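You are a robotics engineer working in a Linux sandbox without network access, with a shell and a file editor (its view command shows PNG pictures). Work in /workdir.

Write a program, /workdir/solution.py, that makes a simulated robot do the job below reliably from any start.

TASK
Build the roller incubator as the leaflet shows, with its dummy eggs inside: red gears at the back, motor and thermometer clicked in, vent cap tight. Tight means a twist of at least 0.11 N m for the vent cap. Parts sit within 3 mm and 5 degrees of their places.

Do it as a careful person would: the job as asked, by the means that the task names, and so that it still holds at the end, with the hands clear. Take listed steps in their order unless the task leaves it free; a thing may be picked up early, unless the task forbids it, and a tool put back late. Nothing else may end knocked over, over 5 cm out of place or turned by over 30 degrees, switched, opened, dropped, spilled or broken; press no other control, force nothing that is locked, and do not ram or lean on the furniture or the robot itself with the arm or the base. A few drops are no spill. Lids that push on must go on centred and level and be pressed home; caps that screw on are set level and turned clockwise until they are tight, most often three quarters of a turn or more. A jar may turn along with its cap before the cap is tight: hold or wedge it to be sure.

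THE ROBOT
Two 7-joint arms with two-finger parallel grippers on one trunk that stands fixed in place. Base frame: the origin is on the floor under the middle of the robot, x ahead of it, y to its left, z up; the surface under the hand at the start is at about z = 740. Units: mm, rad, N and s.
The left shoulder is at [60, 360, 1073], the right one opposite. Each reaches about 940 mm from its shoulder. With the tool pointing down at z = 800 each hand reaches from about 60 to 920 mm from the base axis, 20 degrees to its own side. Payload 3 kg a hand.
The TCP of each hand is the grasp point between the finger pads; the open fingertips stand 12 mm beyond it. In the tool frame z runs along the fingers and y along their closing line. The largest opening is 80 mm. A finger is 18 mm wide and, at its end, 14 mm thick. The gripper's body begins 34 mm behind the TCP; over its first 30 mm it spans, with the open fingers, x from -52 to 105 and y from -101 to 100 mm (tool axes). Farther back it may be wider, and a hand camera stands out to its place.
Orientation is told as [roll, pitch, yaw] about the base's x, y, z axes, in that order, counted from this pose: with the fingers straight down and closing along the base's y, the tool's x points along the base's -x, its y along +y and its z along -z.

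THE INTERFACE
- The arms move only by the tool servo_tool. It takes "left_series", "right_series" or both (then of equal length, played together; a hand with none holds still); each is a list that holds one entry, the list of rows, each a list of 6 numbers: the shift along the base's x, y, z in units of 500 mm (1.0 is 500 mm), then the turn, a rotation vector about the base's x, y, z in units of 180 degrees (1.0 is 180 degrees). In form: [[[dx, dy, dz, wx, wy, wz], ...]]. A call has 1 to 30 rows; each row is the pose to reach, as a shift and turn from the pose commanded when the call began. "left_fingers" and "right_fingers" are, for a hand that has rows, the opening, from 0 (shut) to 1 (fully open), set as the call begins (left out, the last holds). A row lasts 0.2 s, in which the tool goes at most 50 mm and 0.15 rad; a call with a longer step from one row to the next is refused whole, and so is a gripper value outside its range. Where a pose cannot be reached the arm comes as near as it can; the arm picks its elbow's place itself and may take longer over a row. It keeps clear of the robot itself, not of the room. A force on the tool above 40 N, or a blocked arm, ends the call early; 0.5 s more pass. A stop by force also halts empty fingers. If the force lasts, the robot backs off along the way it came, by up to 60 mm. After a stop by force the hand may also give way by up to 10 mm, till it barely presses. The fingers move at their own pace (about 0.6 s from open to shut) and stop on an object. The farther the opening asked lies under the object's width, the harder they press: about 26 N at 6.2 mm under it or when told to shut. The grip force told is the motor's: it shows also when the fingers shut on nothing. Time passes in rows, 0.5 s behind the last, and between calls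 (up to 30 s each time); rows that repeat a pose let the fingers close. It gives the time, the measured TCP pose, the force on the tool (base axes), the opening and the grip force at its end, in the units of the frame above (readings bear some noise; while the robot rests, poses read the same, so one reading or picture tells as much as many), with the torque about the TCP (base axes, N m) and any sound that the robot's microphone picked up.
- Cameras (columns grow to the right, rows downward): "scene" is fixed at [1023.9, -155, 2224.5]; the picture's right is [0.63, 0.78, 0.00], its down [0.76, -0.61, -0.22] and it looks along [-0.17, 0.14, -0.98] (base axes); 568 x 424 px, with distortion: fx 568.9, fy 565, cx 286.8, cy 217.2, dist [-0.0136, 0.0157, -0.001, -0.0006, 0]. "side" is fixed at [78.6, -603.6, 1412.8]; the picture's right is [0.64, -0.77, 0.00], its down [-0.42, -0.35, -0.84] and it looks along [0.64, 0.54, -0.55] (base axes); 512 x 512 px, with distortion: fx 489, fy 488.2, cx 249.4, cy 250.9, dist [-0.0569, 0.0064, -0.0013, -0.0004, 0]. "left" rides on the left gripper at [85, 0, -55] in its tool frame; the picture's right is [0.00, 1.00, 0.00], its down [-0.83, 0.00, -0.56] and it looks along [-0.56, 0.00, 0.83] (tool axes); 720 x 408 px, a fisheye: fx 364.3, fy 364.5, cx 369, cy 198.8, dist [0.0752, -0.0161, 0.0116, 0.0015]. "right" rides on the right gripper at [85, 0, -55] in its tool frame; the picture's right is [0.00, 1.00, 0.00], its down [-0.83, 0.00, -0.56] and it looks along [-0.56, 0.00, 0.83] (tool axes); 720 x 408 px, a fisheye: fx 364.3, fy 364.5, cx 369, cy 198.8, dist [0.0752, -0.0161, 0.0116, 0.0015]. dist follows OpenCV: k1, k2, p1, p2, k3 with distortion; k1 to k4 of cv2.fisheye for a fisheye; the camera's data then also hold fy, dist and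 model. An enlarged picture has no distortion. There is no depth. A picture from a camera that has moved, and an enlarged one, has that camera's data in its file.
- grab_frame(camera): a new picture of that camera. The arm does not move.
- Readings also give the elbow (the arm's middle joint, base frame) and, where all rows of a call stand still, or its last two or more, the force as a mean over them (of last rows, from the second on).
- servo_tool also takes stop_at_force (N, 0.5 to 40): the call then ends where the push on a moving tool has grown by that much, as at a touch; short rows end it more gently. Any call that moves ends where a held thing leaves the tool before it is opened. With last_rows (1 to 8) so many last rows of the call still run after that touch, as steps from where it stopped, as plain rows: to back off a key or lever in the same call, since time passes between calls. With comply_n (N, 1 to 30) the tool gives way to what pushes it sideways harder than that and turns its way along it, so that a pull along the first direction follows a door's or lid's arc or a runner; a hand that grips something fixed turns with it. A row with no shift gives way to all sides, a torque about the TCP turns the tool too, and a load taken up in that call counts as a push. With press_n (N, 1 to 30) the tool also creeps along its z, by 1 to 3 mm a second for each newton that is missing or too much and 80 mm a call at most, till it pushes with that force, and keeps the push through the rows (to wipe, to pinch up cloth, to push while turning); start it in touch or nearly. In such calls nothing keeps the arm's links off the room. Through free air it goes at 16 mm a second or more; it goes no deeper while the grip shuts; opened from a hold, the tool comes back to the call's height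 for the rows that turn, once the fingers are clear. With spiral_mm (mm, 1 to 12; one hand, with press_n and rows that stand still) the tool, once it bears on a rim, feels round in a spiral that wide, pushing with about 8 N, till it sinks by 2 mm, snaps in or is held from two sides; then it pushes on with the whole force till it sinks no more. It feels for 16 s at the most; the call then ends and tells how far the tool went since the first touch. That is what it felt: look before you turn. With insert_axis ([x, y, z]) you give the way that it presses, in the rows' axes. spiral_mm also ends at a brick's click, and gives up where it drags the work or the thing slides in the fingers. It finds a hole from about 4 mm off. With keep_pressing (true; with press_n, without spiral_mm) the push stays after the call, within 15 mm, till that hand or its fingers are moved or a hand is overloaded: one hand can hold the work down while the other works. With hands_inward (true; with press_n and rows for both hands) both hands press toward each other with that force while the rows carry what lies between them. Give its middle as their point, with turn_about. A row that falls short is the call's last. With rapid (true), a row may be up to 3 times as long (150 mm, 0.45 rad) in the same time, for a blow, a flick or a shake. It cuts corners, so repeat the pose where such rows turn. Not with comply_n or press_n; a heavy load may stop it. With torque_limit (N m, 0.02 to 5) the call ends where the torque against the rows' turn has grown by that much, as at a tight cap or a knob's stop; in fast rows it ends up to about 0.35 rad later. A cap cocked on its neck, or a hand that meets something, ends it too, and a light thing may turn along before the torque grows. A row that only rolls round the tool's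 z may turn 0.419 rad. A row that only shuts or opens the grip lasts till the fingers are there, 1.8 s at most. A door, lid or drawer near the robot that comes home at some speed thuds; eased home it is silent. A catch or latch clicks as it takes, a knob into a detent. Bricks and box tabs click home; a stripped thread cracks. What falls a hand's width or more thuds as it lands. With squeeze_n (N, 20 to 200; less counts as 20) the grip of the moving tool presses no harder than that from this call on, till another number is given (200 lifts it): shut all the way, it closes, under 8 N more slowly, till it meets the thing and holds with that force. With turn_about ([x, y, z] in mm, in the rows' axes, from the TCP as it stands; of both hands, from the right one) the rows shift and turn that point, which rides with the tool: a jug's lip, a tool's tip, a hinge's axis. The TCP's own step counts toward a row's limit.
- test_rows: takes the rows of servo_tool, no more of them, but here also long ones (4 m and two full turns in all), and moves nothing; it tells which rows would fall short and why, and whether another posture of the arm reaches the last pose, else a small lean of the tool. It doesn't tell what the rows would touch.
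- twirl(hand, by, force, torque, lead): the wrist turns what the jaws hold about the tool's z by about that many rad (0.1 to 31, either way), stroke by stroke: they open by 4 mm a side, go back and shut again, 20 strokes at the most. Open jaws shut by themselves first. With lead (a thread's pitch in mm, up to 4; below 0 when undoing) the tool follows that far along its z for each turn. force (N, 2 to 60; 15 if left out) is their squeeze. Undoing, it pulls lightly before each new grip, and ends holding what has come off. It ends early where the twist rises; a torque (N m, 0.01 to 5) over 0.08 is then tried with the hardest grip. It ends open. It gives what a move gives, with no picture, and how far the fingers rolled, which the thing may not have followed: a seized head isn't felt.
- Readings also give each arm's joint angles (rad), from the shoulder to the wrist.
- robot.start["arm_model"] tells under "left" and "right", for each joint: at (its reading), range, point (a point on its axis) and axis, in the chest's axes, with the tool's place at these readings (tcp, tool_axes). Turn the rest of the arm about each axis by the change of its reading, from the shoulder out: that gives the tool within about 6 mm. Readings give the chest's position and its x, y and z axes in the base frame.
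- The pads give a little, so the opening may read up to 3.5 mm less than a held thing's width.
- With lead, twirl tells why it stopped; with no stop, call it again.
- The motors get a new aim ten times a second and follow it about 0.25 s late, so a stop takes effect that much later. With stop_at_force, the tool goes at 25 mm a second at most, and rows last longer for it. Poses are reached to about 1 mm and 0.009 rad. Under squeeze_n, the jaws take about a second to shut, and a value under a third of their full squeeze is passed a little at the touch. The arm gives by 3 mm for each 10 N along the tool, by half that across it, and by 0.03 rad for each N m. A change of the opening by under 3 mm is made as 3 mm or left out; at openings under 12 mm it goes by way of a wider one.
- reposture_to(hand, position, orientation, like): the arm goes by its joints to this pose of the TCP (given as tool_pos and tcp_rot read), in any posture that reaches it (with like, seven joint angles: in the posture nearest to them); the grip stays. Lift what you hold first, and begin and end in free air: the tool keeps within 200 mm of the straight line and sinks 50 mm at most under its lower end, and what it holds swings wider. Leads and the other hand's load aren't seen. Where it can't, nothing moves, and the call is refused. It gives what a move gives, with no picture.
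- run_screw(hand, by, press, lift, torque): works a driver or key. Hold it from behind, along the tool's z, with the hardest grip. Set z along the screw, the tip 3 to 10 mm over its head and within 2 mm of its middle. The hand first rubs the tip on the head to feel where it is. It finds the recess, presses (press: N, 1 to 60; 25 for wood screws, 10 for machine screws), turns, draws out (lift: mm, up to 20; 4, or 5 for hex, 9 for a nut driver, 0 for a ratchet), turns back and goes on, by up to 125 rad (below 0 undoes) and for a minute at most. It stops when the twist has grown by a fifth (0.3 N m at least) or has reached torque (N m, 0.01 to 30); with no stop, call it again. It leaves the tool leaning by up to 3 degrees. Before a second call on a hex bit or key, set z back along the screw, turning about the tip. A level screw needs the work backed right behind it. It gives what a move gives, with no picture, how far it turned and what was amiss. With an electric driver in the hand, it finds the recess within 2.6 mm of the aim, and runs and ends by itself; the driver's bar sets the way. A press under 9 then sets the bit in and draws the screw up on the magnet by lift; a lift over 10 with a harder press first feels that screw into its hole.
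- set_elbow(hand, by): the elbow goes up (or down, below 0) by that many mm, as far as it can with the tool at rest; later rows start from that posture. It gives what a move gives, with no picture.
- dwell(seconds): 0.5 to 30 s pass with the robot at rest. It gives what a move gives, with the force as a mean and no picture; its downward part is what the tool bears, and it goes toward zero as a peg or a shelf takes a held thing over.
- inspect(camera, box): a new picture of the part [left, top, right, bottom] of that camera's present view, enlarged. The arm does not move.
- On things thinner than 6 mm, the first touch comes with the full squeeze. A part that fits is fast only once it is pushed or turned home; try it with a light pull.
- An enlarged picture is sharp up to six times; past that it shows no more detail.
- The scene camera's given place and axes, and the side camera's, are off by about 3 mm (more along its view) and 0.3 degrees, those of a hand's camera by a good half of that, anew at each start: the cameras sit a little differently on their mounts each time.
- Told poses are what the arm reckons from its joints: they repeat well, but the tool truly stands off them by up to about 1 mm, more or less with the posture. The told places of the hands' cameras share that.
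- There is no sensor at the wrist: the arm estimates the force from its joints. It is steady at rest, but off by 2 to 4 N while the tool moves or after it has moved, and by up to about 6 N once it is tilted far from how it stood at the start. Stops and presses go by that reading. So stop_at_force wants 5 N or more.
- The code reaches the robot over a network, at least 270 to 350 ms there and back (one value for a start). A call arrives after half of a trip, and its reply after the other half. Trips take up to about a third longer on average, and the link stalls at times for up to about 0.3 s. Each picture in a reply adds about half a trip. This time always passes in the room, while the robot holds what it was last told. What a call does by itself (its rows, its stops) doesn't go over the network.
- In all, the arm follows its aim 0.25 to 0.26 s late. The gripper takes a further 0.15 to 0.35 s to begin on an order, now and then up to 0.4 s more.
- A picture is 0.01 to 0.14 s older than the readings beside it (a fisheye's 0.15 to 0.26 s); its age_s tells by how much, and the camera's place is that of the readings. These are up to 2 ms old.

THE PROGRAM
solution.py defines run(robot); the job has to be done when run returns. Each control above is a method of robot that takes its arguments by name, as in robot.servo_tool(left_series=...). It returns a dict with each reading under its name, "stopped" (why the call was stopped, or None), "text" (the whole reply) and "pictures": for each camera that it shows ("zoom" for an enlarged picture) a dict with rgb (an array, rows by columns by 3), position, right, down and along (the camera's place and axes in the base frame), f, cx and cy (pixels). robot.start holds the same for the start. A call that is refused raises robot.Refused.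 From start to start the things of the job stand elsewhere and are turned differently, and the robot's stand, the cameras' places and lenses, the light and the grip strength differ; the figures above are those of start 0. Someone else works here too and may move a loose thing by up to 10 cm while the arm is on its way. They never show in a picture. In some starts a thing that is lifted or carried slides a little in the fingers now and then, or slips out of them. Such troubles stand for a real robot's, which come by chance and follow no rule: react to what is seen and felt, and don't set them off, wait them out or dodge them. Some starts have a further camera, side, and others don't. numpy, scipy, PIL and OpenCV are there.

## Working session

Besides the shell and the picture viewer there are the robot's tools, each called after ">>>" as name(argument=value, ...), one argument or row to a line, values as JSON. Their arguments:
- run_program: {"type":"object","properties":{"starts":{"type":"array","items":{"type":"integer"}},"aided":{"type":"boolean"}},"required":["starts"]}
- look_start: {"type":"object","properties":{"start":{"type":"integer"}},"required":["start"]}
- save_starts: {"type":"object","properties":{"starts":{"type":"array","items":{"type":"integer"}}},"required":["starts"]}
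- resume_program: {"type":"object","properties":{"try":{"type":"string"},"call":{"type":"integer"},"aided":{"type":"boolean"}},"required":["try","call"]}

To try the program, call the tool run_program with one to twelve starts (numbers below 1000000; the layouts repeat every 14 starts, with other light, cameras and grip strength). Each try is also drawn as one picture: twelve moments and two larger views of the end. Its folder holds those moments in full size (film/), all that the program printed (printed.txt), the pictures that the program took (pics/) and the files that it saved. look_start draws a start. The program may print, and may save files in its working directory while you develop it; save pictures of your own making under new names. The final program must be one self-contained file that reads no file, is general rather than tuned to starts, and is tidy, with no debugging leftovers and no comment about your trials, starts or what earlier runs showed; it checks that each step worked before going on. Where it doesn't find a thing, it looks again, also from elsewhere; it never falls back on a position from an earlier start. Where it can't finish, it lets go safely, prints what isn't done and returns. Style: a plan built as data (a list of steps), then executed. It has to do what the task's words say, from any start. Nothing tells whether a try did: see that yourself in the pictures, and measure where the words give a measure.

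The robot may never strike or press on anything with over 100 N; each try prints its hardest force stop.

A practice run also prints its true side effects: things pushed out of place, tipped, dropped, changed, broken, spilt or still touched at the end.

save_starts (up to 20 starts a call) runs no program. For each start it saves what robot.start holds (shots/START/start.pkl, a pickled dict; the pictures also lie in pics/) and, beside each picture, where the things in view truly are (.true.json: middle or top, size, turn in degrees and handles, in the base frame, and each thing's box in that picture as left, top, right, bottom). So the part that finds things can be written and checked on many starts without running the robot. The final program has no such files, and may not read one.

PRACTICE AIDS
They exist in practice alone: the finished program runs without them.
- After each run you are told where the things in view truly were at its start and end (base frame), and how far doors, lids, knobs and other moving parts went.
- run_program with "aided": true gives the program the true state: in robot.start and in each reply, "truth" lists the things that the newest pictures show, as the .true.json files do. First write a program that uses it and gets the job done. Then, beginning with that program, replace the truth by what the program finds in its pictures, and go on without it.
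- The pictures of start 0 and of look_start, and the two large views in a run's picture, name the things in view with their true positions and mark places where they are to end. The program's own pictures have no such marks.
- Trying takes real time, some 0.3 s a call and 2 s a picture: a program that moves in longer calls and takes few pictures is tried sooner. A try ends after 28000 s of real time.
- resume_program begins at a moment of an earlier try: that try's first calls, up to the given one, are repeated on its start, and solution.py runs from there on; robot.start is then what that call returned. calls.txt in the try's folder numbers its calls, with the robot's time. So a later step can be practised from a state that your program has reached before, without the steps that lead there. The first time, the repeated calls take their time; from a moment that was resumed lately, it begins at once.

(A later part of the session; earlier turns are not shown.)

>>> run_program(
  starts=[200,201,202,203,204,205,206,207,208,209,210,211],
  aided=true,
)

```text
start 200: the program ran to its end; ended at 1082 s after 431 calls; force stops 0; side effects: none; picture: runs/028_start200/film.png
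truly, at the start (base frame, mm): water pan middle [646.0, 497.0, 750.0], turned 54.0 degrees; wick pot middle [579.0, -205.0, 763.0], turned 64.0 degrees; egg roller middle [843.0, -163.0, 764.0], turned -86.0 degrees; egg roller middle [846.0, -207.0, 764.0], turned -86.0 degrees; egg roller middle [849.0, -252.0, 764.0], turned -86.0 degrees; egg roller middle [852.0, -295.0, 764.0], turned -86.0 degrees; keeper bar middle [652.0, 80.0, 746.0], turned 91.0 degrees; keeper bar middle [602.0, 53.0, 746.0], turned -95.0 degrees; dummy egg middle [659.0, -201.0, 765.0], turned -74.0 degrees; dummy egg middle [676.0, -259.0, 765.0], turned -74.0 degrees; dummy egg middle [692.0, -316.0, 765.0], turned -74.0 degrees; incubator cover middle [827.0, 371.0, 797.0], turned -95.0 degrees; turning motor middle [770.0, -447.0, 757.0], turned -136.0 degrees; vent cap middle [629.0, 220.0, 747.0], turned 161.0 degrees; stem thermometer middle [673.0, 362.0, 760.0], turned -110.0 degrees; thermometer stand middle [683.0, 322.0, 756.0], turned -90.0 degrees
truly, at the end (base frame, mm): water pan middle [756.0, 72.0, 790.0], turned -90.0 degrees; wick pot middle [718.0, -46.0, 803.0], turned 45.0 degrees; egg roller middle [764.0, 50.0, 818.0], turned -90.0 degrees; egg roller middle [763.0, 4.0, 818.0], turned -90.0 degrees; egg roller middle [762.0, 138.0, 818.0], turned 90.0 degrees; egg roller middle [762.0, 93.0, 818.0], turned -90.0 degrees; keeper bar middle [696.0, 72.0, 831.0], turned -90.0 degrees; keeper bar middle [831.0, 71.0, 831.0], turned 90.0 degrees; dummy egg middle [786.0, 71.0, 840.0], turned 91.0 degrees; dummy egg middle [732.0, 115.0, 839.0], turned 91.0 degrees; dummy egg middle [733.0, 27.0, 839.0], turned -91.0 degrees; incubator cover middle [763.0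, 45.0, 837.0], turned -90.0 degrees; turning motor middle [808.0, -47.0, 804.0], turned -90.0 degrees; vent cap middle [763.0, 137.0, 878.0], turned 162.0 degrees; stem thermometer middle [764.0, -47.0, 871.0], turned 17.0 degrees; thermometer stand middle [683.0, 322.0, 756.0], turned -90.0 degrees

ALL DONE 431 1082 1466

start 201: the program ran to its end; ended at 895 s after 389 calls; force stops 0; side effects: none; picture: runs/028_start201/film.png
truly, at the start (base frame, mm): water pan middle [762.0, 543.0, 750.0], turned -99.0 degrees; wick pot middle [664.0, -393.0, 763.0], turned 16.0 degrees; egg roller middle [829.0, -166.0, 764.0], turned -84.0 degrees; egg roller middle [833.0, -210.0, 764.0], turned -84.0 degrees; egg roller middle [838.0, -255.0, 764.0], turned -84.0 degrees; egg roller middle [842.0, -297.0, 764.0], turned -84.0 degrees; keeper bar middle [609.0, 222.0, 746.0], turned 91.0 degrees; keeper bar middle [586.0, 30.0, 746.0], turned 114.0 degrees; dummy egg middle [703.0, -170.0, 765.0], turned -90.0 degrees; dummy egg middle [703.0, -230.0, 765.0], turned -90.0 degrees; dummy egg middle [703.0, -290.0, 765.0], turned -90.0 degrees; incubator cover middle [964.0, 448.0, 797.0], turned 138.0 degrees; turning motor middle [781.0, -450.0, 757.0], turned -5.0 degrees; vent cap middle [676.0, 228.0, 747.0], turned 173.0 degrees; stem thermometer middle [786.0, 270.0, 760.0], turned 33.0 degrees; thermometer stand middle [683.0, 322.0, 756.0], turned -90.0 degrees
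truly, at the end (base frame, mm): water pan middle [754.0, 71.0, 790.0], turned -90.0 degrees; wick pot middle [719.0, -47.0, 803.0], turned 27.0 degrees; egg roller middle [764.0, 93.0, 818.0], turned -90.0 degrees; egg roller middle [764.0, 4.0, 818.0], turned -90.0 degrees; egg roller middle [763.0, 138.0, 818.0], turned 90.0 degrees; egg roller middle [763.0, 49.0, 818.0], turned -90.0 degrees; keeper bar middle [831.0, 70.0, 831.0], turned 90.0 degrees; keeper bar middle [696.0, 70.0, 831.0], turned 90.0 degrees; dummy egg middle [733.0, 27.0, 839.0], turned -91.0 degrees; dummy egg middle [733.0, 115.0, 839.0], turned -91.0 degrees; dummy egg middle [787.0, 71.0, 840.0], turned 89.0 degrees; incubator cover middle [763.0, 45.0, 837.0], turned -90.0 degrees; turning motor middle [808.0, -47.0, 804.0], turned -90.0 degrees; vent cap middle [763.0, 137.0, 878.0], turned -156.0 degrees; stem thermometer middle [762.0, -47.0, 871.0], turned -98.0 degrees; thermometer stand middle [683.0, 322.0, 756.0], turned -90.0 degrees

ALL DONE 389 895 1235

start 202: the program ran to its end; ended at 970 s after 398 calls; force stops 0; side effects: none; picture: runs/028_start202/film.png
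truly, at the start (base frame, mm): water pan middle [629.0, 450.0, 750.0], turned -11.0 degrees; wick pot middle [680.0, -405.0, 763.0], turned -42.0 degrees; egg roller middle [837.0, -185.0, 764.0], turned -94.0 degrees; egg roller middle [834.0, -228.0, 764.0], turned -94.0 degrees; egg roller middle [831.0, -274.0, 764.0], turned -94.0 degrees; egg roller middle [828.0, -316.0, 764.0], turned -94.0 degrees; keeper bar middle [893.0, 177.0, 746.0], turned -59.0 degrees; keeper bar middle [620.0, -231.0, 746.0], turned 75.0 degrees; dummy egg middle [698.0, -205.0, 765.0], turned -92.0 degrees; dummy egg middle [696.0, -265.0, 765.0], turned -92.0 degrees; dummy egg middle [693.0, -325.0, 765.0], turned -92.0 degrees; incubator cover middle [933.0, 382.0, 797.0], turned -177.0 degrees; turning motor middle [771.0, -426.0, 757.0], turned 151.0 degrees; vent cap middle [678.0, 214.0, 747.0], turned 169.0 degrees; stem thermometer middle [722.0, 339.0, 760.0], turned -152.0 degrees; thermometer stand middle [683.0, 322.0, 756.0], turned -90.0 degrees
truly, at the end (base frame, mm): water pan middle [756.0, 71.0, 790.0], turned -90.0 degrees; wick pot middle [718.0, -47.0, 803.0], turned -29.0 degrees; egg roller middle [764.0, 50.0, 818.0], turned -90.0 degrees; egg roller middle [764.0, 4.0, 818.0], turned -90.0 degrees; egg roller middle [763.0, 138.0, 818.0], turned 90.0 degrees; egg roller middle [763.0, 93.0, 818.0], turned -90.0 degrees; keeper bar middle [695.0, 71.0, 831.0], turned -90.0 degrees; keeper bar middle [831.0, 71.0, 831.0], turned 90.0 degrees; dummy egg middle [733.0, 115.0, 839.0], turned -91.0 degrees; dummy egg middle [733.0, 27.0, 839.0], turned -91.0 degrees; dummy egg middle [789.0, 71.0, 840.0], turned 89.0 degrees; incubator cover middle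 [763.0, 45.0, 837.0], turned -90.0 degrees; turning motor middle [808.0, -47.0, 804.0], turned -90.0 degrees; vent cap middle [764.0, 137.0, 878.0], turned -169.0 degrees; stem thermometer middle [763.0, -47.0, 871.0], turned 82.0 degrees; thermometer stand middle [683.0, 322.0, 756.0], turned -90.0 degrees

ALL DONE 398 969 1352

start 203: the program ran to its end; ended at 910 s after 359 calls; force stops 0; side effects: none; picture: runs/028_start203/film.png
truly, at the start (base frame, mm): water pan middle [695.0, 492.0, 750.0], turned -59.0 degrees; wick pot middle [645.0, -301.0, 763.0], turned -157.0 degrees; egg roller middle [847.0, -139.0, 764.0], turned -95.0 degrees; egg roller middle [843.0, -183.0, 764.0], turned -95.0 degrees; egg roller middle [839.0, -228.0, 764.0], turned -95.0 degrees; egg roller middle [835.0, -271.0, 764.0], turned -95.0 degrees; keeper bar middle [597.0, 371.0, 746.0], turned -91.0 degrees; keeper bar middle [607.0, -148.0, 746.0], turned -111.0 degrees; dummy egg middle [701.0, -99.0, 765.0], turned -94.0 degrees; dummy egg middle [697.0, -159.0, 765.0], turned -94.0 degrees; dummy egg middle [692.0, -218.0, 765.0], turned -94.0 degrees; incubator cover middle [930.0, 507.0, 797.0], turned 22.0 degrees; turning motor middle [662.0, -382.0, 757.0], turned -135.0 degrees; vent cap middle [614.0, 128.0, 747.0], turned 20.0 degrees; stem thermometer middle [766.0, 348.0, 760.0], turned 89.0 degrees; egg cradle middle [697.0, -159.0, 745.0], turned -94.0 degrees
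truly, at the end (base frame, mm): water pan middle [756.0, 121.0, 790.0], turned -90.0 degrees; wick pot middle [719.0, 3.0, 803.0], turned -157.0 degrees; egg roller middle [763.0, 100.0, 818.0], turned -90.0 degrees; egg roller middle [764.0, 54.0, 818.0], turned -90.0 degrees; egg roller middle [763.0, 188.0, 818.0], turned 90.0 degrees; egg roller middle [764.0, 143.0, 818.0], turned -90.0 degrees; keeper bar middle [831.0, 121.0, 831.0], turned -90.0 degrees; keeper bar middle [695.0, 120.0, 831.0], turned -90.0 degrees; dummy egg middle [733.0, 77.0, 839.0], turned -91.0 degrees; dummy egg middle [788.0, 121.0, 840.0], turned -91.0 degrees; dummy egg middle [734.0, 165.0, 839.0], turned 89.0 degrees; incubator cover middle [763.0, 96.0, 837.0], turned -90.0 degrees; turning motor middle [808.0, 3.0, 804.0], turned -90.0 degrees; vent cap middle [763.0, 188.0, 878.0], turned 20.0 degrees; stem thermometer middle [763.0, 4.0, 871.0], turned -153.0 degrees; thermometer stand middle [683.0, 372.0, 756.0], turned -90.0 degrees

ALL DONE 359 910 1296

start 204: the program ran to its end; ended at 1067 s after 452 calls; force stops 0; side effects: none; picture: runs/028_start204/film.png
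truly, at the start (base frame, mm): water pan middle [709.0, 533.0, 750.0], turned 180.0 degrees; wick pot middle [733.0, -329.0, 763.0], turned 43.0 degrees; egg roller middle [849.0, -89.0, 764.0], turned -99.0 degrees; egg roller middle [843.0, -133.0, 764.0], turned -99.0 degrees; egg roller middle [836.0, -178.0, 764.0], turned -99.0 degrees; egg roller middle [830.0, -220.0, 764.0], turned -99.0 degrees; keeper bar middle [596.0, 195.0, 746.0], turned -83.0 degrees; keeper bar middle [637.0, 82.0, 746.0], turned 91.0 degrees; dummy egg middle [663.0, -91.0, 765.0], turned -87.0 degrees; dummy egg middle [667.0, -151.0, 765.0], turned -87.0 degrees; dummy egg middle [670.0, -211.0, 765.0], turned -87.0 degrees; incubator cover middle [915.0, 536.0, 797.0], turned -1.0 degrees; turning motor middle [860.0, -358.0, 757.0], turned 132.0 degrees; vent cap middle [740.0, 331.0, 747.0], turned -55.0 degrees; stem thermometer middle [635.0, 373.0, 760.0], turned -40.0 degrees; thermometer stand middle [683.0, 422.0, 756.0], turned -90.0 degrees
truly, at the end (base frame, mm): water pan middle [756.0, 171.0, 790.0], turned 90.0 degrees; wick pot middle [718.0, 53.0, 803.0], turned 116.0 degrees; egg roller middle [762.0, 238.0, 818.0], turned -90.0 degrees; egg roller middle [763.0, 150.0, 818.0], turned -90.0 degrees; egg roller middle [763.0, 192.0, 818.0], turned 90.0 degrees; egg roller middle [763.0, 104.0, 818.0], turned -90.0 degrees; keeper bar middle [695.0, 170.0, 831.0], turned 90.0 degrees; keeper bar middle [831.0, 171.0, 831.0], turned -90.0 degrees; dummy egg middle [788.0, 171.0, 840.0], turned -90.0 degrees; dummy egg middle [733.0, 215.0, 839.0], turned -91.0 degrees; dummy egg middle [732.0, 127.0, 839.0], turned 90.0 degrees; incubator cover middle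 [763.0, 145.0, 837.0], turned -90.0 degrees; turning motor middle [808.0, 53.0, 804.0], turned -90.0 degrees; vent cap middle [763.0, 237.0, 878.0], turned -11.0 degrees; stem thermometer middle [763.0, 53.0, 870.0], turned -26.0 degrees; thermometer stand middle [683.0, 422.0, 756.0], turned -90.0 degrees
Trying again, as the fingers missed the vent cap.
ALL DONE 452 1067 1427

start 205: the program ran to its end; ended at 833 s after 354 calls; force stops 0; side effects: none; picture: runs/028_start205/film.png
truly, at the start (base frame, mm): water pan middle [666.0, 369.0, 750.0], turned 67.0 degrees; wick pot middle [702.0, -491.0, 763.0], turned 100.0 degrees; egg roller middle [834.0, -228.0, 764.0], turned -74.0 degrees; egg roller middle [846.0, -270.0, 764.0], turned -74.0 degrees; egg roller middle [858.0, -314.0, 764.0], turned -74.0 degrees; egg roller middle [869.0, -355.0, 764.0], turned -74.0 degrees; keeper bar middle [588.0, 60.0, 746.0], turned 79.0 degrees; keeper bar middle [646.0, -229.0, 746.0], turned -88.0 degrees; dummy egg middle [703.0, -220.0, 765.0], turned -90.0 degrees; dummy egg middle [703.0, -280.0, 765.0], turned -90.0 degrees; dummy egg middle [703.0, -340.0, 765.0], turned -90.0 degrees; incubator cover middle [836.0, 384.0, 797.0], turned -91.0 degrees; turning motor middle [854.0, -473.0, 757.0], turned 158.0 degrees; vent cap middle [585.0, 238.0, 747.0], turned 72.0 degrees; stem thermometer middle [736.0, 250.0, 760.0], turned -27.0 degrees; egg cradle middle [703.0, -280.0, 745.0], turned -90.0 degrees
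truly, at the end (base frame, mm): water pan middle [755.0, 21.0, 790.0], turned 90.0 degrees; wick pot middle [719.0, -97.0, 803.0], turned 112.0 degrees; egg roller middle [764.0, 0.0, 818.0], turned -90.0 degrees; egg roller middle [764.0, -46.0, 818.0], turned -90.0 degrees; egg roller middle [763.0, 88.0, 818.0], turned 90.0 degrees; egg roller middle [764.0, 42.0, 818.0], turned -90.0 degrees; keeper bar middle [831.0, 21.0, 831.0], turned 90.0 degrees; keeper bar middle [696.0, 21.0, 831.0], turned -90.0 degrees; dummy egg middle [733.0, -23.0, 839.0], turned -92.0 degrees; dummy egg middle [734.0, 65.0, 839.0], turned -91.0 degrees; dummy egg middle [788.0, 21.0, 840.0], turned -90.0 degrees; incubator cover middle [763.0, -5.0, 837.0], turned -90.0 degrees; turning motor middle [808.0, -97.0, 804.0], turned -90.0 degrees; vent cap middle [763.0, 87.0, 878.0], turned 70.0 degrees; stem thermometer middle [763.0, -97.0, 870.0], turned -44.0 degrees; thermometer stand middle [682.0, 253.0, 756.0], turned -88.0 degrees

ALL DONE 354 833 1239

start 206: the program ran to its end; ended at 944 s after 399 calls; force stops 0; side effects: none; picture: runs/028_start206/film.png
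truly, at the start (base frame, mm): water pan middle [646.0, 499.0, 750.0], turned 138.0 degrees; wick pot middle [723.0, -485.0, 763.0], turned -45.0 degrees; egg roller middle [859.0, -155.0, 764.0], turned -103.0 degrees; egg roller middle [849.0, -198.0, 764.0], turned -103.0 degrees; egg roller middle [839.0, -242.0, 764.0], turned -103.0 degrees; egg roller middle [829.0, -284.0, 764.0], turned -103.0 degrees; keeper bar middle [617.0, 157.0, 746.0], turned -104.0 degrees; keeper bar middle [636.0, -66.0, 746.0], turned 126.0 degrees; dummy egg middle [667.0, -184.0, 765.0], turned -85.0 degrees; dummy egg middle [673.0, -244.0, 765.0], turned -85.0 degrees; dummy egg middle [679.0, -303.0, 765.0], turned -85.0 degrees; incubator cover middle [835.0, 379.0, 797.0], turned -82.0 degrees; turning motor middle [854.0, -387.0, 757.0], turned 132.0 degrees; vent cap middle [605.0, 277.0, 747.0], turned -122.0 degrees; stem thermometer middle [580.0, 356.0, 760.0], turned 171.0 degrees; thermometer stand middle [683.0, 322.0, 756.0], turned -90.0 degrees
truly, at the end (base frame, mm): water pan middle [756.0, 71.0, 790.0], turned 90.0 degrees; wick pot middle [719.0, -47.0, 803.0], turned -32.0 degrees; egg roller middle [763.0, 138.0, 818.0], turned -90.0 degrees; egg roller middle [764.0, 4.0, 818.0], turned -90.0 degrees; egg roller middle [763.0, 93.0, 818.0], turned 90.0 degrees; egg roller middle [764.0, 50.0, 818.0], turned -90.0 degrees; keeper bar middle [832.0, 70.0, 831.0], turned -90.0 degrees; keeper bar middle [696.0, 72.0, 831.0], turned -90.0 degrees; dummy egg middle [734.0, 27.0, 839.0], turned -90.0 degrees; dummy egg middle [788.0, 71.0, 840.0], turned 91.0 degrees; dummy egg middle [733.0, 115.0, 839.0], turned 90.0 degrees; incubator cover middle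 [764.0, 46.0, 837.0], turned -90.0 degrees; turning motor middle [808.0, -47.0, 804.0], turned -90.0 degrees; vent cap middle [764.0, 138.0, 878.0], turned -120.0 degrees; stem thermometer middle [764.0, -46.0, 871.0], turned 38.0 degrees; thermometer stand middle [683.0, 322.0, 756.0], turned -90.0 degrees

ALL DONE 399 944 1296

start 207: the program ran to its end; ended at 872 s after 357 calls; force stops 0; side effects: inc bar0 on the floor; picture: runs/028_start207/film.png
truly, at the start (base frame, mm): water pan middle [649.0, 465.0, 750.0], turned 47.0 degrees; wick pot middle [917.0, -483.0, 763.0], turned -52.0 degrees; egg roller middle [836.0, -222.0, 764.0], turned -89.0 degrees; egg roller middle [837.0, -266.0, 764.0], turned -89.0 degrees; egg roller middle [838.0, -311.0, 764.0], turned -89.0 degrees; egg roller middle [839.0, -354.0, 764.0], turned -89.0 degrees; keeper bar middle [623.0, 32.0, 746.0], turned -107.0 degrees; keeper bar middle [577.0, -212.0, 746.0], turned 86.0 degrees; dummy egg middle [684.0, -219.0, 765.0], turned -105.0 degrees; dummy egg middle [668.0, -277.0, 765.0], turned -105.0 degrees; dummy egg middle [653.0, -335.0, 765.0], turned -105.0 degrees; incubator cover middle [834.0, 301.0, 797.0], turned -92.0 degrees; turning motor middle [807.0, -468.0, 757.0], turned -7.0 degrees; vent cap middle [690.0, 157.0, 747.0], turned 66.0 degrees; stem thermometer middle [579.0, 303.0, 760.0], turned 178.0 degrees; thermometer stand middle [683.0, 272.0, 756.0], turned -90.0 degrees
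truly, at the end (base frame, mm): water pan middle [755.0, 21.0, 790.0], turned -90.0 degrees; wick pot middle [719.0, -97.0, 803.0], turned 65.0 degrees; egg roller middle [764.0, 0.0, 818.0], turned -90.0 degrees; egg roller middle [764.0, -45.0, 818.0], turned -90.0 degrees; egg roller middle [763.0, 87.0, 818.0], turned 90.0 degrees; egg roller middle [763.0, 44.0, 818.0], turned -90.0 degrees; keeper bar middle [295.0, 8.0, 6.0], turned 10.0 degrees; keeper bar middle [831.0, 21.0, 831.0], turned 90.0 degrees; dummy egg middle [684.0, -219.0, 765.0], turned -105.0 degrees; dummy egg middle [668.0, -277.0, 765.0], turned -105.0 degrees; dummy egg middle [653.0, -335.0, 765.0], turned -105.0 degrees; incubator cover middle [834.0, 301.0, 797.0], turned -92.0 degrees; turning motor middle [808.0, -97.0, 804.0], turned -90.0 degrees; vent cap middle [690.0, 157.0, 747.0], turned 66.0 degrees; stem thermometer middle [579.0, 303.0, 760.0], turned 178.0 degrees; thermometer stand middle [683.0, 272.0, 756.0], turned -90.0 degrees

FAILED 8 357 Trouble('the keeper bar is not to be found')

start 208: the program ran to its end; ended at 911 s after 385 calls; force stops 0; side effects: none; picture: runs/028_start208/film.png
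truly, at the start (base frame, mm): water pan middle [672.0, 513.0, 750.0], turned 38.0 degrees; wick pot middle [708.0, -460.0, 763.0], turned 63.0 degrees; egg roller middle [839.0, -169.0, 764.0], turned -83.0 degrees; egg roller middle [844.0, -212.0, 764.0], turned -83.0 degrees; egg roller middle [850.0, -257.0, 764.0], turned -83.0 degrees; egg roller middle [855.0, -300.0, 764.0], turned -83.0 degrees; keeper bar middle [614.0, 82.0, 746.0], turned -98.0 degrees; keeper bar middle [642.0, -105.0, 746.0], turned 89.0 degrees; dummy egg middle [712.0, -189.0, 765.0], turned -90.0 degrees; dummy egg middle [712.0, -249.0, 765.0], turned -90.0 degrees; dummy egg middle [712.0, -309.0, 765.0], turned -90.0 degrees; incubator cover middle [860.0, 375.0, 797.0], turned -91.0 degrees; turning motor middle [825.0, -509.0, 757.0], turned -152.0 degrees; vent cap middle [657.0, 204.0, 747.0], turned -70.0 degrees; stem thermometer middle [613.0, 419.0, 760.0], turned 78.0 degrees; egg cradle middle [712.0, -249.0, 745.0], turned -90.0 degrees
truly, at the end (base frame, mm): water pan middle [755.0, 71.0, 790.0], turned -90.0 degrees; wick pot middle [718.0, -46.0, 803.0], turned 74.0 degrees; egg roller middle [764.0, 50.0, 818.0], turned -90.0 degrees; egg roller middle [764.0, 4.0, 818.0], turned -90.0 degrees; egg roller middle [762.0, 138.0, 818.0], turned 90.0 degrees; egg roller middle [764.0, 93.0, 818.0], turned -89.0 degrees; keeper bar middle [832.0, 70.0, 831.0], turned -90.0 degrees; keeper bar middle [695.0, 72.0, 831.0], turned 90.0 degrees; dummy egg middle [734.0, 115.0, 839.0], turned -91.0 degrees; dummy egg middle [734.0, 27.0, 839.0], turned -91.0 degrees; dummy egg middle [788.0, 71.0, 840.0], turned 89.0 degrees; incubator cover middle [763.0, 45.0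, 837.0], turned -90.0 degrees; turning motor middle [808.0, -47.0, 804.0], turned -90.0 degrees; vent cap middle [763.0, 137.0, 878.0], turned -178.0 degrees; stem thermometer middle [763.0, -47.0, 871.0], turned 44.0 degrees; thermometer stand middle [683.0, 322.0, 756.0], turned -90.0 degrees

ALL DONE 385 911 1317

start 209: the program ran to its end; ended at 870 s after 366 calls; force stops 0; side effects: none; picture: runs/028_start209/film.png
truly, at the start (base frame, mm): water pan middle [675.0, 448.0, 750.0], turned -37.0 degrees; wick pot middle [853.0, -461.0, 763.0], turned -30.0 degrees; egg roller middle [831.0, -216.0, 764.0], turned -88.0 degrees; egg roller middle [833.0, -260.0, 764.0], turned -88.0 degrees; egg roller middle [835.0, -306.0, 764.0], turned -88.0 degrees; egg roller middle [836.0, -348.0, 764.0], turned -88.0 degrees; keeper bar middle [642.0, 148.0, 746.0], turned -99.0 degrees; keeper bar middle [600.0, -93.0, 746.0], turned -85.0 degrees; dummy egg middle [679.0, -174.0, 765.0], turned -89.0 degrees; dummy egg middle [680.0, -234.0, 765.0], turned -89.0 degrees; dummy egg middle [681.0, -294.0, 765.0], turned -89.0 degrees; incubator cover middle [895.0, 422.0, 797.0], turned -174.0 degrees; turning motor middle [724.0, -463.0, 757.0], turned -53.0 degrees; vent cap middle [596.0, 259.0, 747.0], turned 15.0 degrees; stem thermometer middle [594.0, 293.0, 760.0], turned -84.0 degrees; thermometer stand middle [683.0, 322.0, 756.0], turned -90.0 degrees
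truly, at the end (base frame, mm): water pan middle [756.0, 71.0, 790.0], turned -90.0 degrees; wick pot middle [718.0, -47.0, 803.0], turned 41.0 degrees; egg roller middle [764.0, 50.0, 818.0], turned -90.0 degrees; egg roller middle [763.0, 4.0, 818.0], turned -90.0 degrees; egg roller middle [764.0, 138.0, 818.0], turned 90.0 degrees; egg roller middle [764.0, 93.0, 818.0], turned -90.0 degrees; keeper bar middle [695.0, 70.0, 831.0], turned 90.0 degrees; keeper bar middle [832.0, 72.0, 831.0], turned 90.0 degrees; dummy egg middle [787.0, 71.0, 840.0], turned -89.0 degrees; dummy egg middle [733.0, 115.0, 839.0], turned 88.0 degrees; dummy egg middle [734.0, 27.0, 839.0], turned -90.0 degrees; incubator cover middle [763.0, 45.0, 837.0], turned -90.0 degrees; turning motor middle [808.0, -47.0, 804.0], turned -90.0 degrees; vent cap middle [763.0, 137.0, 878.0], turned 18.0 degrees; stem thermometer middle [763.0, -47.0, 871.0], turned 6.0 degrees; thermometer stand middle [683.0, 322.0, 756.0], turned -90.0 degrees

ALL DONE 366 870 1243

start 210: the program ran to its end; ended at 927 s after 379 calls; force stops 0; side effects: none; picture: runs/028_start210/film.png
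truly, at the start (base frame, mm): water pan middle [612.0, 380.0, 750.0], turned -91.0 degrees; wick pot middle [613.0, -357.0, 763.0], turned 40.0 degrees; egg roller middle [825.0, -163.0, 764.0], turned -85.0 degrees; egg roller middle [828.0, -207.0, 764.0], turned -85.0 degrees; egg roller middle [832.0, -252.0, 764.0], turned -85.0 degrees; egg roller middle [835.0, -294.0, 764.0], turned -85.0 degrees; keeper bar middle [618.0, 40.0, 746.0], turned -81.0 degrees; keeper bar middle [621.0, -165.0, 746.0], turned -98.0 degrees; dummy egg middle [692.0, -206.0, 765.0], turned -87.0 degrees; dummy egg middle [695.0, -266.0, 765.0], turned -87.0 degrees; dummy egg middle [699.0, -326.0, 765.0], turned -87.0 degrees; incubator cover middle [859.0, 351.0, 797.0], turned -86.0 degrees; turning motor middle [884.0, -411.0, 757.0], turned -173.0 degrees; vent cap middle [654.0, 238.0, 747.0], turned -164.0 degrees; stem thermometer middle [711.0, 378.0, 762.0], turned 144.0 degrees; egg cradle middle [695.0, -266.0, 745.0], turned -87.0 degrees
truly, at the end (base frame, mm): water pan middle [755.0, 72.0, 790.0], turned -90.0 degrees; wick pot middle [718.0, -47.0, 803.0], turned 36.0 degrees; egg roller middle [764.0, 50.0, 818.0], turned -90.0 degrees; egg roller middle [764.0, 4.0, 818.0], turned -90.0 degrees; egg roller middle [763.0, 138.0, 818.0], turned 90.0 degrees; egg roller middle [764.0, 93.0, 818.0], turned -90.0 degrees; keeper bar middle [696.0, 72.0, 831.0], turned -90.0 degrees; keeper bar middle [832.0, 71.0, 831.0], turned -90.0 degrees; dummy egg middle [732.0, 115.0, 839.0], turned -90.0 degrees; dummy egg middle [734.0, 27.0, 839.0], turned -91.0 degrees; dummy egg middle [790.0, 71.0, 840.0], turned 90.0 degrees; incubator cover middle [762.0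, 45.0, 837.0], turned -90.0 degrees; turning motor middle [808.0, -47.0, 804.0], turned -90.0 degrees; vent cap middle [763.0, 137.0, 878.0], turned -145.0 degrees; stem thermometer middle [762.0, -47.0, 871.0], turned -171.0 degrees; thermometer stand middle [685.0, 358.0, 756.0], turned -99.0 degrees

ALL DONE 379 927 1298

start 211: the program ran to its end; ended at 846 s after 387 calls; force stops 0; side effects: none; picture: runs/028_start211/film.png
truly, at the start (base frame, mm): water pan middle [613.0, 425.0, 750.0], turned -90.0 degrees; wick pot middle [695.0, -488.0, 763.0], turned 97.0 degrees; egg roller middle [832.0, -149.0, 764.0], turned -75.0 degrees; egg roller middle [843.0, -191.0, 764.0], turned -75.0 degrees; egg roller middle [855.0, -235.0, 764.0], turned -75.0 degrees; egg roller middle [866.0, -276.0, 764.0], turned -75.0 degrees; keeper bar middle [856.0, 306.0, 746.0], turned 1.0 degrees; keeper bar middle [623.0, -65.0, 746.0], turned -86.0 degrees; dummy egg middle [692.0, -153.0, 765.0], turned -88.0 degrees; dummy egg middle [694.0, -213.0, 765.0], turned -88.0 degrees; dummy egg middle [695.0, -273.0, 765.0], turned -88.0 degrees; incubator cover middle [790.0, 451.0, 797.0], turned -180.0 degrees; turning motor middle [722.0, -378.0, 757.0], turned 163.0 degrees; vent cap middle [910.0, 153.0, 747.0], turned -115.0 degrees; stem thermometer middle [585.0, 203.0, 756.0], turned -151.0 degrees; egg cradle middle [694.0, -213.0, 745.0], turned -88.0 degrees
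truly, at the end (base frame, mm): water pan middle [755.0, 72.0, 790.0], turned -90.0 degrees; wick pot middle [718.0, -47.0, 803.0], turned 110.0 degrees; egg roller middle [764.0, 93.0, 818.0], turned -90.0 degrees; egg roller middle [764.0, 4.0, 818.0], turned -90.0 degrees; egg roller middle [764.0, 138.0, 818.0], turned 90.0 degrees; egg roller middle [762.0, 50.0, 818.0], turned -90.0 degrees; keeper bar middle [695.0, 72.0, 831.0], turned -90.0 degrees; keeper bar middle [831.0, 71.0, 831.0], turned 90.0 degrees; dummy egg middle [733.0, 27.0, 839.0], turned -90.0 degrees; dummy egg middle [733.0, 115.0, 839.0], turned -91.0 degrees; dummy egg middle [787.0, 71.0, 840.0], turned 87.0 degrees; incubator cover middle [764.0, 46.0, 837.0], turned -90.0 degrees; turning motor middle [808.0, -47.0, 804.0], turned -90.0 degrees; vent cap middle [967.0, 214.0, 747.0], turned -119.0 degrees; stem thermometer middle [764.0, -46.0, 871.0], turned -16.0 degrees; leaflet middle [1108.0, 102.0, 873.0], turned -95.0 degrees

FAILED 14 387 Trouble('there is no way to bring the vent cap')
```

```bash
cd /workdir; ls runs/028_start207 runs/028_start211; wc -l src/*.py; cat runs/028_start207/log.txt | cut -c1-220 | tail -70
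```

```text
runs/028_start207:
calls.txt
film
film.png
log.txt
looks.pkl
pics
printed.txt
solution.py
state-1.pkl
state-2.pkl
state0.pkl
state1.pkl
state2.pkl
state3.pkl
state4.pkl
state5.pkl
state6.pkl
state7.pkl
state8.pkl

runs/028_start211:
calls.txt
film
film.png
log.txt
looks.pkl
pics
printed.txt
solution.py
state-1.pkl
state-2.pkl
state0.pkl
state1.pkl
state10.pkl
state11.pkl
state12.pkl
state13.pkl
state14.pkl
state2.pkl
state3.pkl
state4.pkl
state5.pkl
state6.pkl
state7.pkl
state8.pkl
state9.pkl
  202 src/a_geom.py
  157 src/b_cam.py
  166 src/c_arm.py
  126 src/d_parts.py
  329 src/e_see.py
  231 src/f_plan.py
  214 src/g_bench.py
  325 src/h_job.py
 1750 total
 235   in hand 141 0.68 [0. 0. 0.] 1.8
 235    TRUE-est [-0.1  0.2 -0.4] yaw 91.0 tilt 90
 235   site 0.31 [-0.2 -0.3  0.3]
 237   set [ 0.3  0.6 -0.3] [-0.9 -0.4 -0.1] 23.0
 242   left 0.81 [ 0.1 -0.1 -0.1] [ 0.  -0.   0.1]
 242    TRUE-est [ 0.3 -0.2  0.1] yaw 90.0 tilt 90
== 7 call 242 t=536 real=850
 242 move keeper bar l10>10 w13 [14] via [660. 400.]
 247   sees keeper bar 0.84 [ 0.2  0.6 -0. ] 0.0
 251   grip False [0.1 0.5 0.5] 12.0 13 [ 0.1 -0.2 -0.9]
 256   in hand 124 0.29 [0.9 0.  5.2] 0.0
 256    TRUE-est [ 1.2 -0.4  3.5] yaw 135.0 tilt 0
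 258   set [-0.7  0.3 -3.7] [-0.2 -0.8 -1.5] 12.0
 263   sees keeper bar 0.8 [-0.3  0.2 -0. ] 0.1
 263 move keeper bar l-40>-40 w13 [8]
 266   sees keeper bar 0.85 [-0.1 -0.2 -0. ] 0.0
 270   grip False [ 0.2 -0.6  0. ] 12.5 13 [ 1.4 -1.1 -1.9]
 275   in hand 146 0.9 [0. 0. 0.] 0.0
 275    TRUE-est [ 0.6 -0.9  0.9] yaw 91.0 tilt 0
 275   site 0.39 [-0.2  0.5  0.1]
 277   set [ 0.7  0.2 -0.3] [-0.1 -1.5  0.1] 12.5
 282   left 0.82 [ 0.6  0.1 -0.1] [0.  0.  0.5]
 282    TRUE-est [ 0.3 -0.2  0.1] yaw 90.0 tilt 0
== 8 call 282 t=624 real=942
 282 move keeper bar l-20>-20 w13 [11] via [620. 180.]
 285   sees keeper bar 0.86 [ 0.2 -0.2  0. ] 0.1
 289   grip False [-0.2  0.3  0.2] 12.0 13 [-0.2  0.4  0. ]
 295   in hand 110 0.79 [0. 0. 0.] 0.0
 295    TRUE-est [-0.2 -0.5  0.9] yaw 90.0 tilt 0
 297   set [ 1.   0.2 -0. ] [-0.7 -1.1 -1.5] 12.0
 302   sees keeper bar 0.82 [ 0.9 -0.3  0. ] 0.2
 302 move keeper bar l-20>-20 w13 [4]
 304   sees keeper bar 0.82 [ 0.  0. -0.] 0.0
 308   grip False [-0.   0.2  0.5] 12.0 13 [-0.9 -1.9 -0.6]
      #313 servo_tool stopped: stopped in row 7 (left hand): the held thing left the tool [array([682.8,  45.9, 872.9]), array([ 479.6, -399.7, 1099.8])]
Trying again, as the left arm was stopped: stopped in row 7 (left hand): the held thing left the tool; the commanded pose is now the measured one.
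      #314 servo_tool: heard: thud
 325   flat [(0.26, array([696.,  23., 831.])), (0.22, array([783., 129., 820.]))] askew [(0.29, array([696.,  23., 831.])), (0.25, array([665., -40., 872.]))]
 325 find keeper bar 0.26 [696.3  23.4 830.9] [0. 0. 1.]
 334 leads [(0.13, array([ 855., -289.])), (0.13, array([ 854., -290.])), (0.12, array([ 849., -286.]))] [array([792., 152.])]
 341   flat [(0.21, array([881., 178., 820.])), (0.2, array([889., 180., 820.]))] askew [(0.51, array([812.,  77., 909.])), (0.5, array([812.,  88., 914.]))]
 341 find keeper bar 0.46 [812.4  76.8 909.3] [0.6 0.8 0. ]
 350 leads [(0.12, array([ 848., -284.])), (0.12, array([ 848., -284.])), (0.11, array([ 914., -381.]))] [array([792., 150.])]
 357   flat [(0.19, array([880., 175., 820.])), (0.17, array([867., 173., 820.]))] askew [(0.49, array([813.,  93., 912.])), (0.38, array([813., 100., 908.]))]
 357 find keeper bar 0.44 [812.8  93.4 912.1] [-1.  -0.3 -0.1]
Traceback (most recent call last):
  File "solution.py", line 1259, in travel
    self.glide(arm, target, load, opening)
    ~~~~~~~~~~^^^^^^^^^^^^^^^^^^^^^^^^^^^^
  File "solution.py", line 1284, in glide
    arm.go(*min(ways, key=lambda way: way[0])[1], target, opening=opening)
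    ~~~~~~^^^^^^^^^^^^^^^^^^^^^^^^^^^^^^^^^^^^^^^^^^^^^^^^^^^^^^^^^^^^^^^^
  File "solution.py", line 492, in go
    raise Trouble(f"the {self.name} arm was stopped: {reply['stopped']}")
<run_path>.Trouble: the left arm was stopped: stopped in row 7 (left hand): the held thing left the tool; the commanded pose is now the measured one

During handling of the above exception, another exception occurred:

Traceback (most recent call last):
  File "solution.py", line 1680, in fit
    self.make(*found, step)
    ~~~~~~~~~^^^^^^^^^^^^^^
  File "solution.py", line 1623, in make
    self.find(thing, [thing.T])
    ~~~~~~~~~^^^^^^^^^^^^^^^^^^
  File "solution.py", line 1407, in find
    raise Trouble(f"the {thing.kind.name} is not to be found")
<run_path>.Trouble: the keeper bar is not to be found

FAILED 8 357 Trouble('the keeper bar is not to be found')
```

```bash
cd /workdir; cat runs/028_start211/log.txt | cut -c1-220 | head -60; echo ...; cat runs/028_start211/log.txt | cut -c1-220 | tail -30
```

```text
== -2 call 0 t=0 real=0
  23 base 0.64 [762.4  45.7 740. ]
  23 incubator cover [(0.83, array([790., 452.])), (0.62, array([790., 452.]))]
  23 roller rack [(0.71, array([ 848., -212.])), (0.38, array([ 816., -221.]))]
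  23 egg cradle [(0.67, array([ 693., -212.])), (0.48, array([ 695., -272.]))]
  23 water pan [(0.79, array([612., 426.])), (0.54, array([612., 454.]))]
  23 wick pot [(0.77, array([ 694., -487.])), (0.4, array([ 691., -460.]))]
  23 vent cap [(0.87, array([909., 154.]))]
  23 keeper bar [(0.85, array([622., -64.])), (0.29, array([624., -69.]))]
  23 keeper bar [(0.82, array([855., 307.])), (0.25, array([859., 305.]))]
  23 turning motor [(0.84, array([ 745., -384.])), (0.66, array([ 704., -372.]))]
  23 thermometer stand [(0.79, array([642., 250.])), (0.43, array([ 699., -145.]))]
  23 stem thermometer [(0.8, array([591., 202.])), (0.57, array([604., 197.]))]
  23 egg cradle [(0.67, array([ 693., -212.])), (0.49, array([ 695., -272.]))]
  23 leads [(0.67, array([ 693., -212.])), (0.49, array([ 695., -272.])), (0.1, array([696., 444.]))] [array([ 702., -190.]), array([ 706., -274.]), array([ 682., -244.]), array([ 684., -136.])]
  30 find egg cradle 0.67 [ 693.3 -212.4  743. ] [-0. -0.  1.]
  30    TRUE-est [ 0.7 -0.6 -1. ] yaw -88.0 tilt 0
== -1 call 30 t=111 real=419
  30 early keeper bar DRAG0 l-40 [-140.    0.]
  34   sees keeper bar 0.81 [-0.1 -1.  -0. ] 0.2
  37   touch [ 0.5 -0.6 -1.3] [-0.3 -2.3  3.6]
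  38   slid [-140.    0.    0.] [-138.7   -0.8   -1. ] [ 4.3 -0.1  7. ]
  43   sees keeper bar 0.82 [ 0.2 -0.5 -0. ] 0.1
  43 early vent cap DRAG80 l30 [ 0. 40.]
  46   sees vent cap 0.85 [-0.7  0.4 -0. ] 0.0
  49   touch [-0.4 -0.4 -3.4] [ 0.3 -1.5  0.4]
  50   slid [ 0. 40.  0.] [ -0.2  38.3 -16.2] [-2.3 -3.3  6.4]
  55   sees vent cap 0.11 [ 6.  10.8  0. ] 0.0
  58 find vent cap 0.78 [965.8 213.8 747.5] [-0. -0.  1.]
  58    TRUE-est [ 1.2  0.2 -0.5] yaw -119.0 tilt 0
== 0 call 58 t=185 real=491
  58 move wick pot r0>0 w38 [3]
  62   sees wick pot 0.75 [ 0.5 -0.3 -0. ] 0.0
  66   grip False [ 0.5 -0.3  0.6] 36.7 38 [-0.4 -0.2  0.8]
  71   in hand 119 0.59 [0. 0. 0.] 0.0
  71    TRUE-est [ 0.2 -0.9  0.1] yaw 110.0 tilt 1
  71   site 0.5 [ 0.5  0.  -0.2]
  73   set [ 0.4 -0.3  0.5] [-1.5  0.   3.8] 36.7
  78   left 0.69 [ 1.1  0.5 -0.1] [-0.2 -0.2  0. ]
  78    TRUE-est [ 0.6 -0.7 -0. ] yaw 110.0 tilt 0
== 1 call 78 t=227 real=532
  78 move water pan l10>10 w43 [5]
  81   sees water pan 0.73 [ 0.6 -1.   0. ] 0.1
  85   grip False [0.2 0.1 0.2] 43.2 43 [ 0.4 -0.9  0.6]
  89   in hand 388 0.71 [0.1 0.  0.3] 0.0
  89    TRUE-est [-0.6  0.2  0.4] yaw -90.0 tilt 0
  89   site 0.43 [-0.2  0.1  0. ]
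  91   set [ 0.6  0.  -0.9] [ 1.6 -1.4  1.5] 43.2
  96   left 0.66 [-0.   0.6  0.2] [0.3 1.5 0.4]
  96    TRUE-est [ 0.6  0.3 -0.5] yaw -90.0 tilt 0
== 2 call 96 t=260 real=566
  96 move turning motor r30>-60 w44 [7]
  99   sees turning motor 0.8 [ 0.7  0.2 -0. ] 0.5
 103   grip False [-0.1  0.7 -0.2] 43.9 44 [-0.6  0.1  1.5]
 108   in hand 127 0.59 [0. 0. 0.] 0.0
 108    TRUE-est [ 0.3 -0.3 -0.6] yaw -90.0 tilt 0
 108   site 0.51 [ 1.4 -0.1  0. ]
 110   set [-0.3  0.2  9.4] [ 0.7 -0.4  1.7] 43.9
      #111 servo_tool: the right tool went since the first touch: [-0.7, -0.6, -9.1]
      #111 servo_tool: heard: snap
...
 349   grip False [-0.1  0.  -0.3] 30.4 32 [-0.8 -0.4  1.1]
 353   in hand 80 0.44 [0. 0. 0.] 0.0
 353    TRUE-est [ 1.3  0.1 -0.2] yaw -74.0 tilt 92
 355   set [ 0.  -0.1 -0.2] [ 0.6  0.1 -0.3] 30.4
 360   sees stem thermometer 0.77 [-3.7  2.1 -0. ] 3.2
 360 move stem thermometer l-53>40 w32 [6]
 362   sees stem thermometer 0.74 [ 0.5  1.  -0. ] 0.3
 366   grip False [ 0.2 -0.6  0.7] 30.4 32 [-0.1  1.1  0.7]
 371   in hand 69 0.52 [-0.   0.   0.3] 0.0
 371    TRUE-est [ 0.8 -0.2  0.9] yaw -17.0 tilt 1
 371   site 0.78 [-1.   0.4 -0.3]
 373   set [-0.3 -0.4  9.5] [ 0.4 -0.8 -0.9] 30.4
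      #374 servo_tool: the left tool went since the first touch: [1.3, 0.2, -11.3]
      #374 servo_tool: heard: snap
      #374 servo_tool stopped: stopped in row 3 (left hand): it sank and bears again, or is held from two sides [array([758.1, -45.7, 884.5]), array([ 479.6, -399.6, 1100.2])]
 374   press [ 0.9 -0.1 -2.1] [ 0.2 -1.9  0.2] [-3.9 -0.7  2.5]
== 14 call 378 t=819 real=1188
 382 find vent cap 0.85 [966.3 214.2 747.5] [-0.  0.  1.]
 382    TRUE-est [ 0.7 -0.2 -0.5] yaw -119.0 tilt 0
 387 find vent cap 0.86 [965.8 214.5 747.5] [0. 0. 1.]
 387    TRUE-est [ 1.2 -0.5 -0.5] yaw -119.0 tilt 0
Traceback (most recent call last):
  File "solution.py", line 1828, in run
    h.survey() if k == -2 else h.fetch_early(PLAN) if k == -1 else h.fit(PLAN[k])
                                                                   ~~~~~^^^^^^^^^
  File "solution.py", line 1686, in fit
    raise Trouble(f"there is no way to bring the {step.kind.name}")
<run_path>.Trouble: there is no way to bring the vent cap

FAILED 14 387 Trouble('there is no way to bring the vent cap')
```

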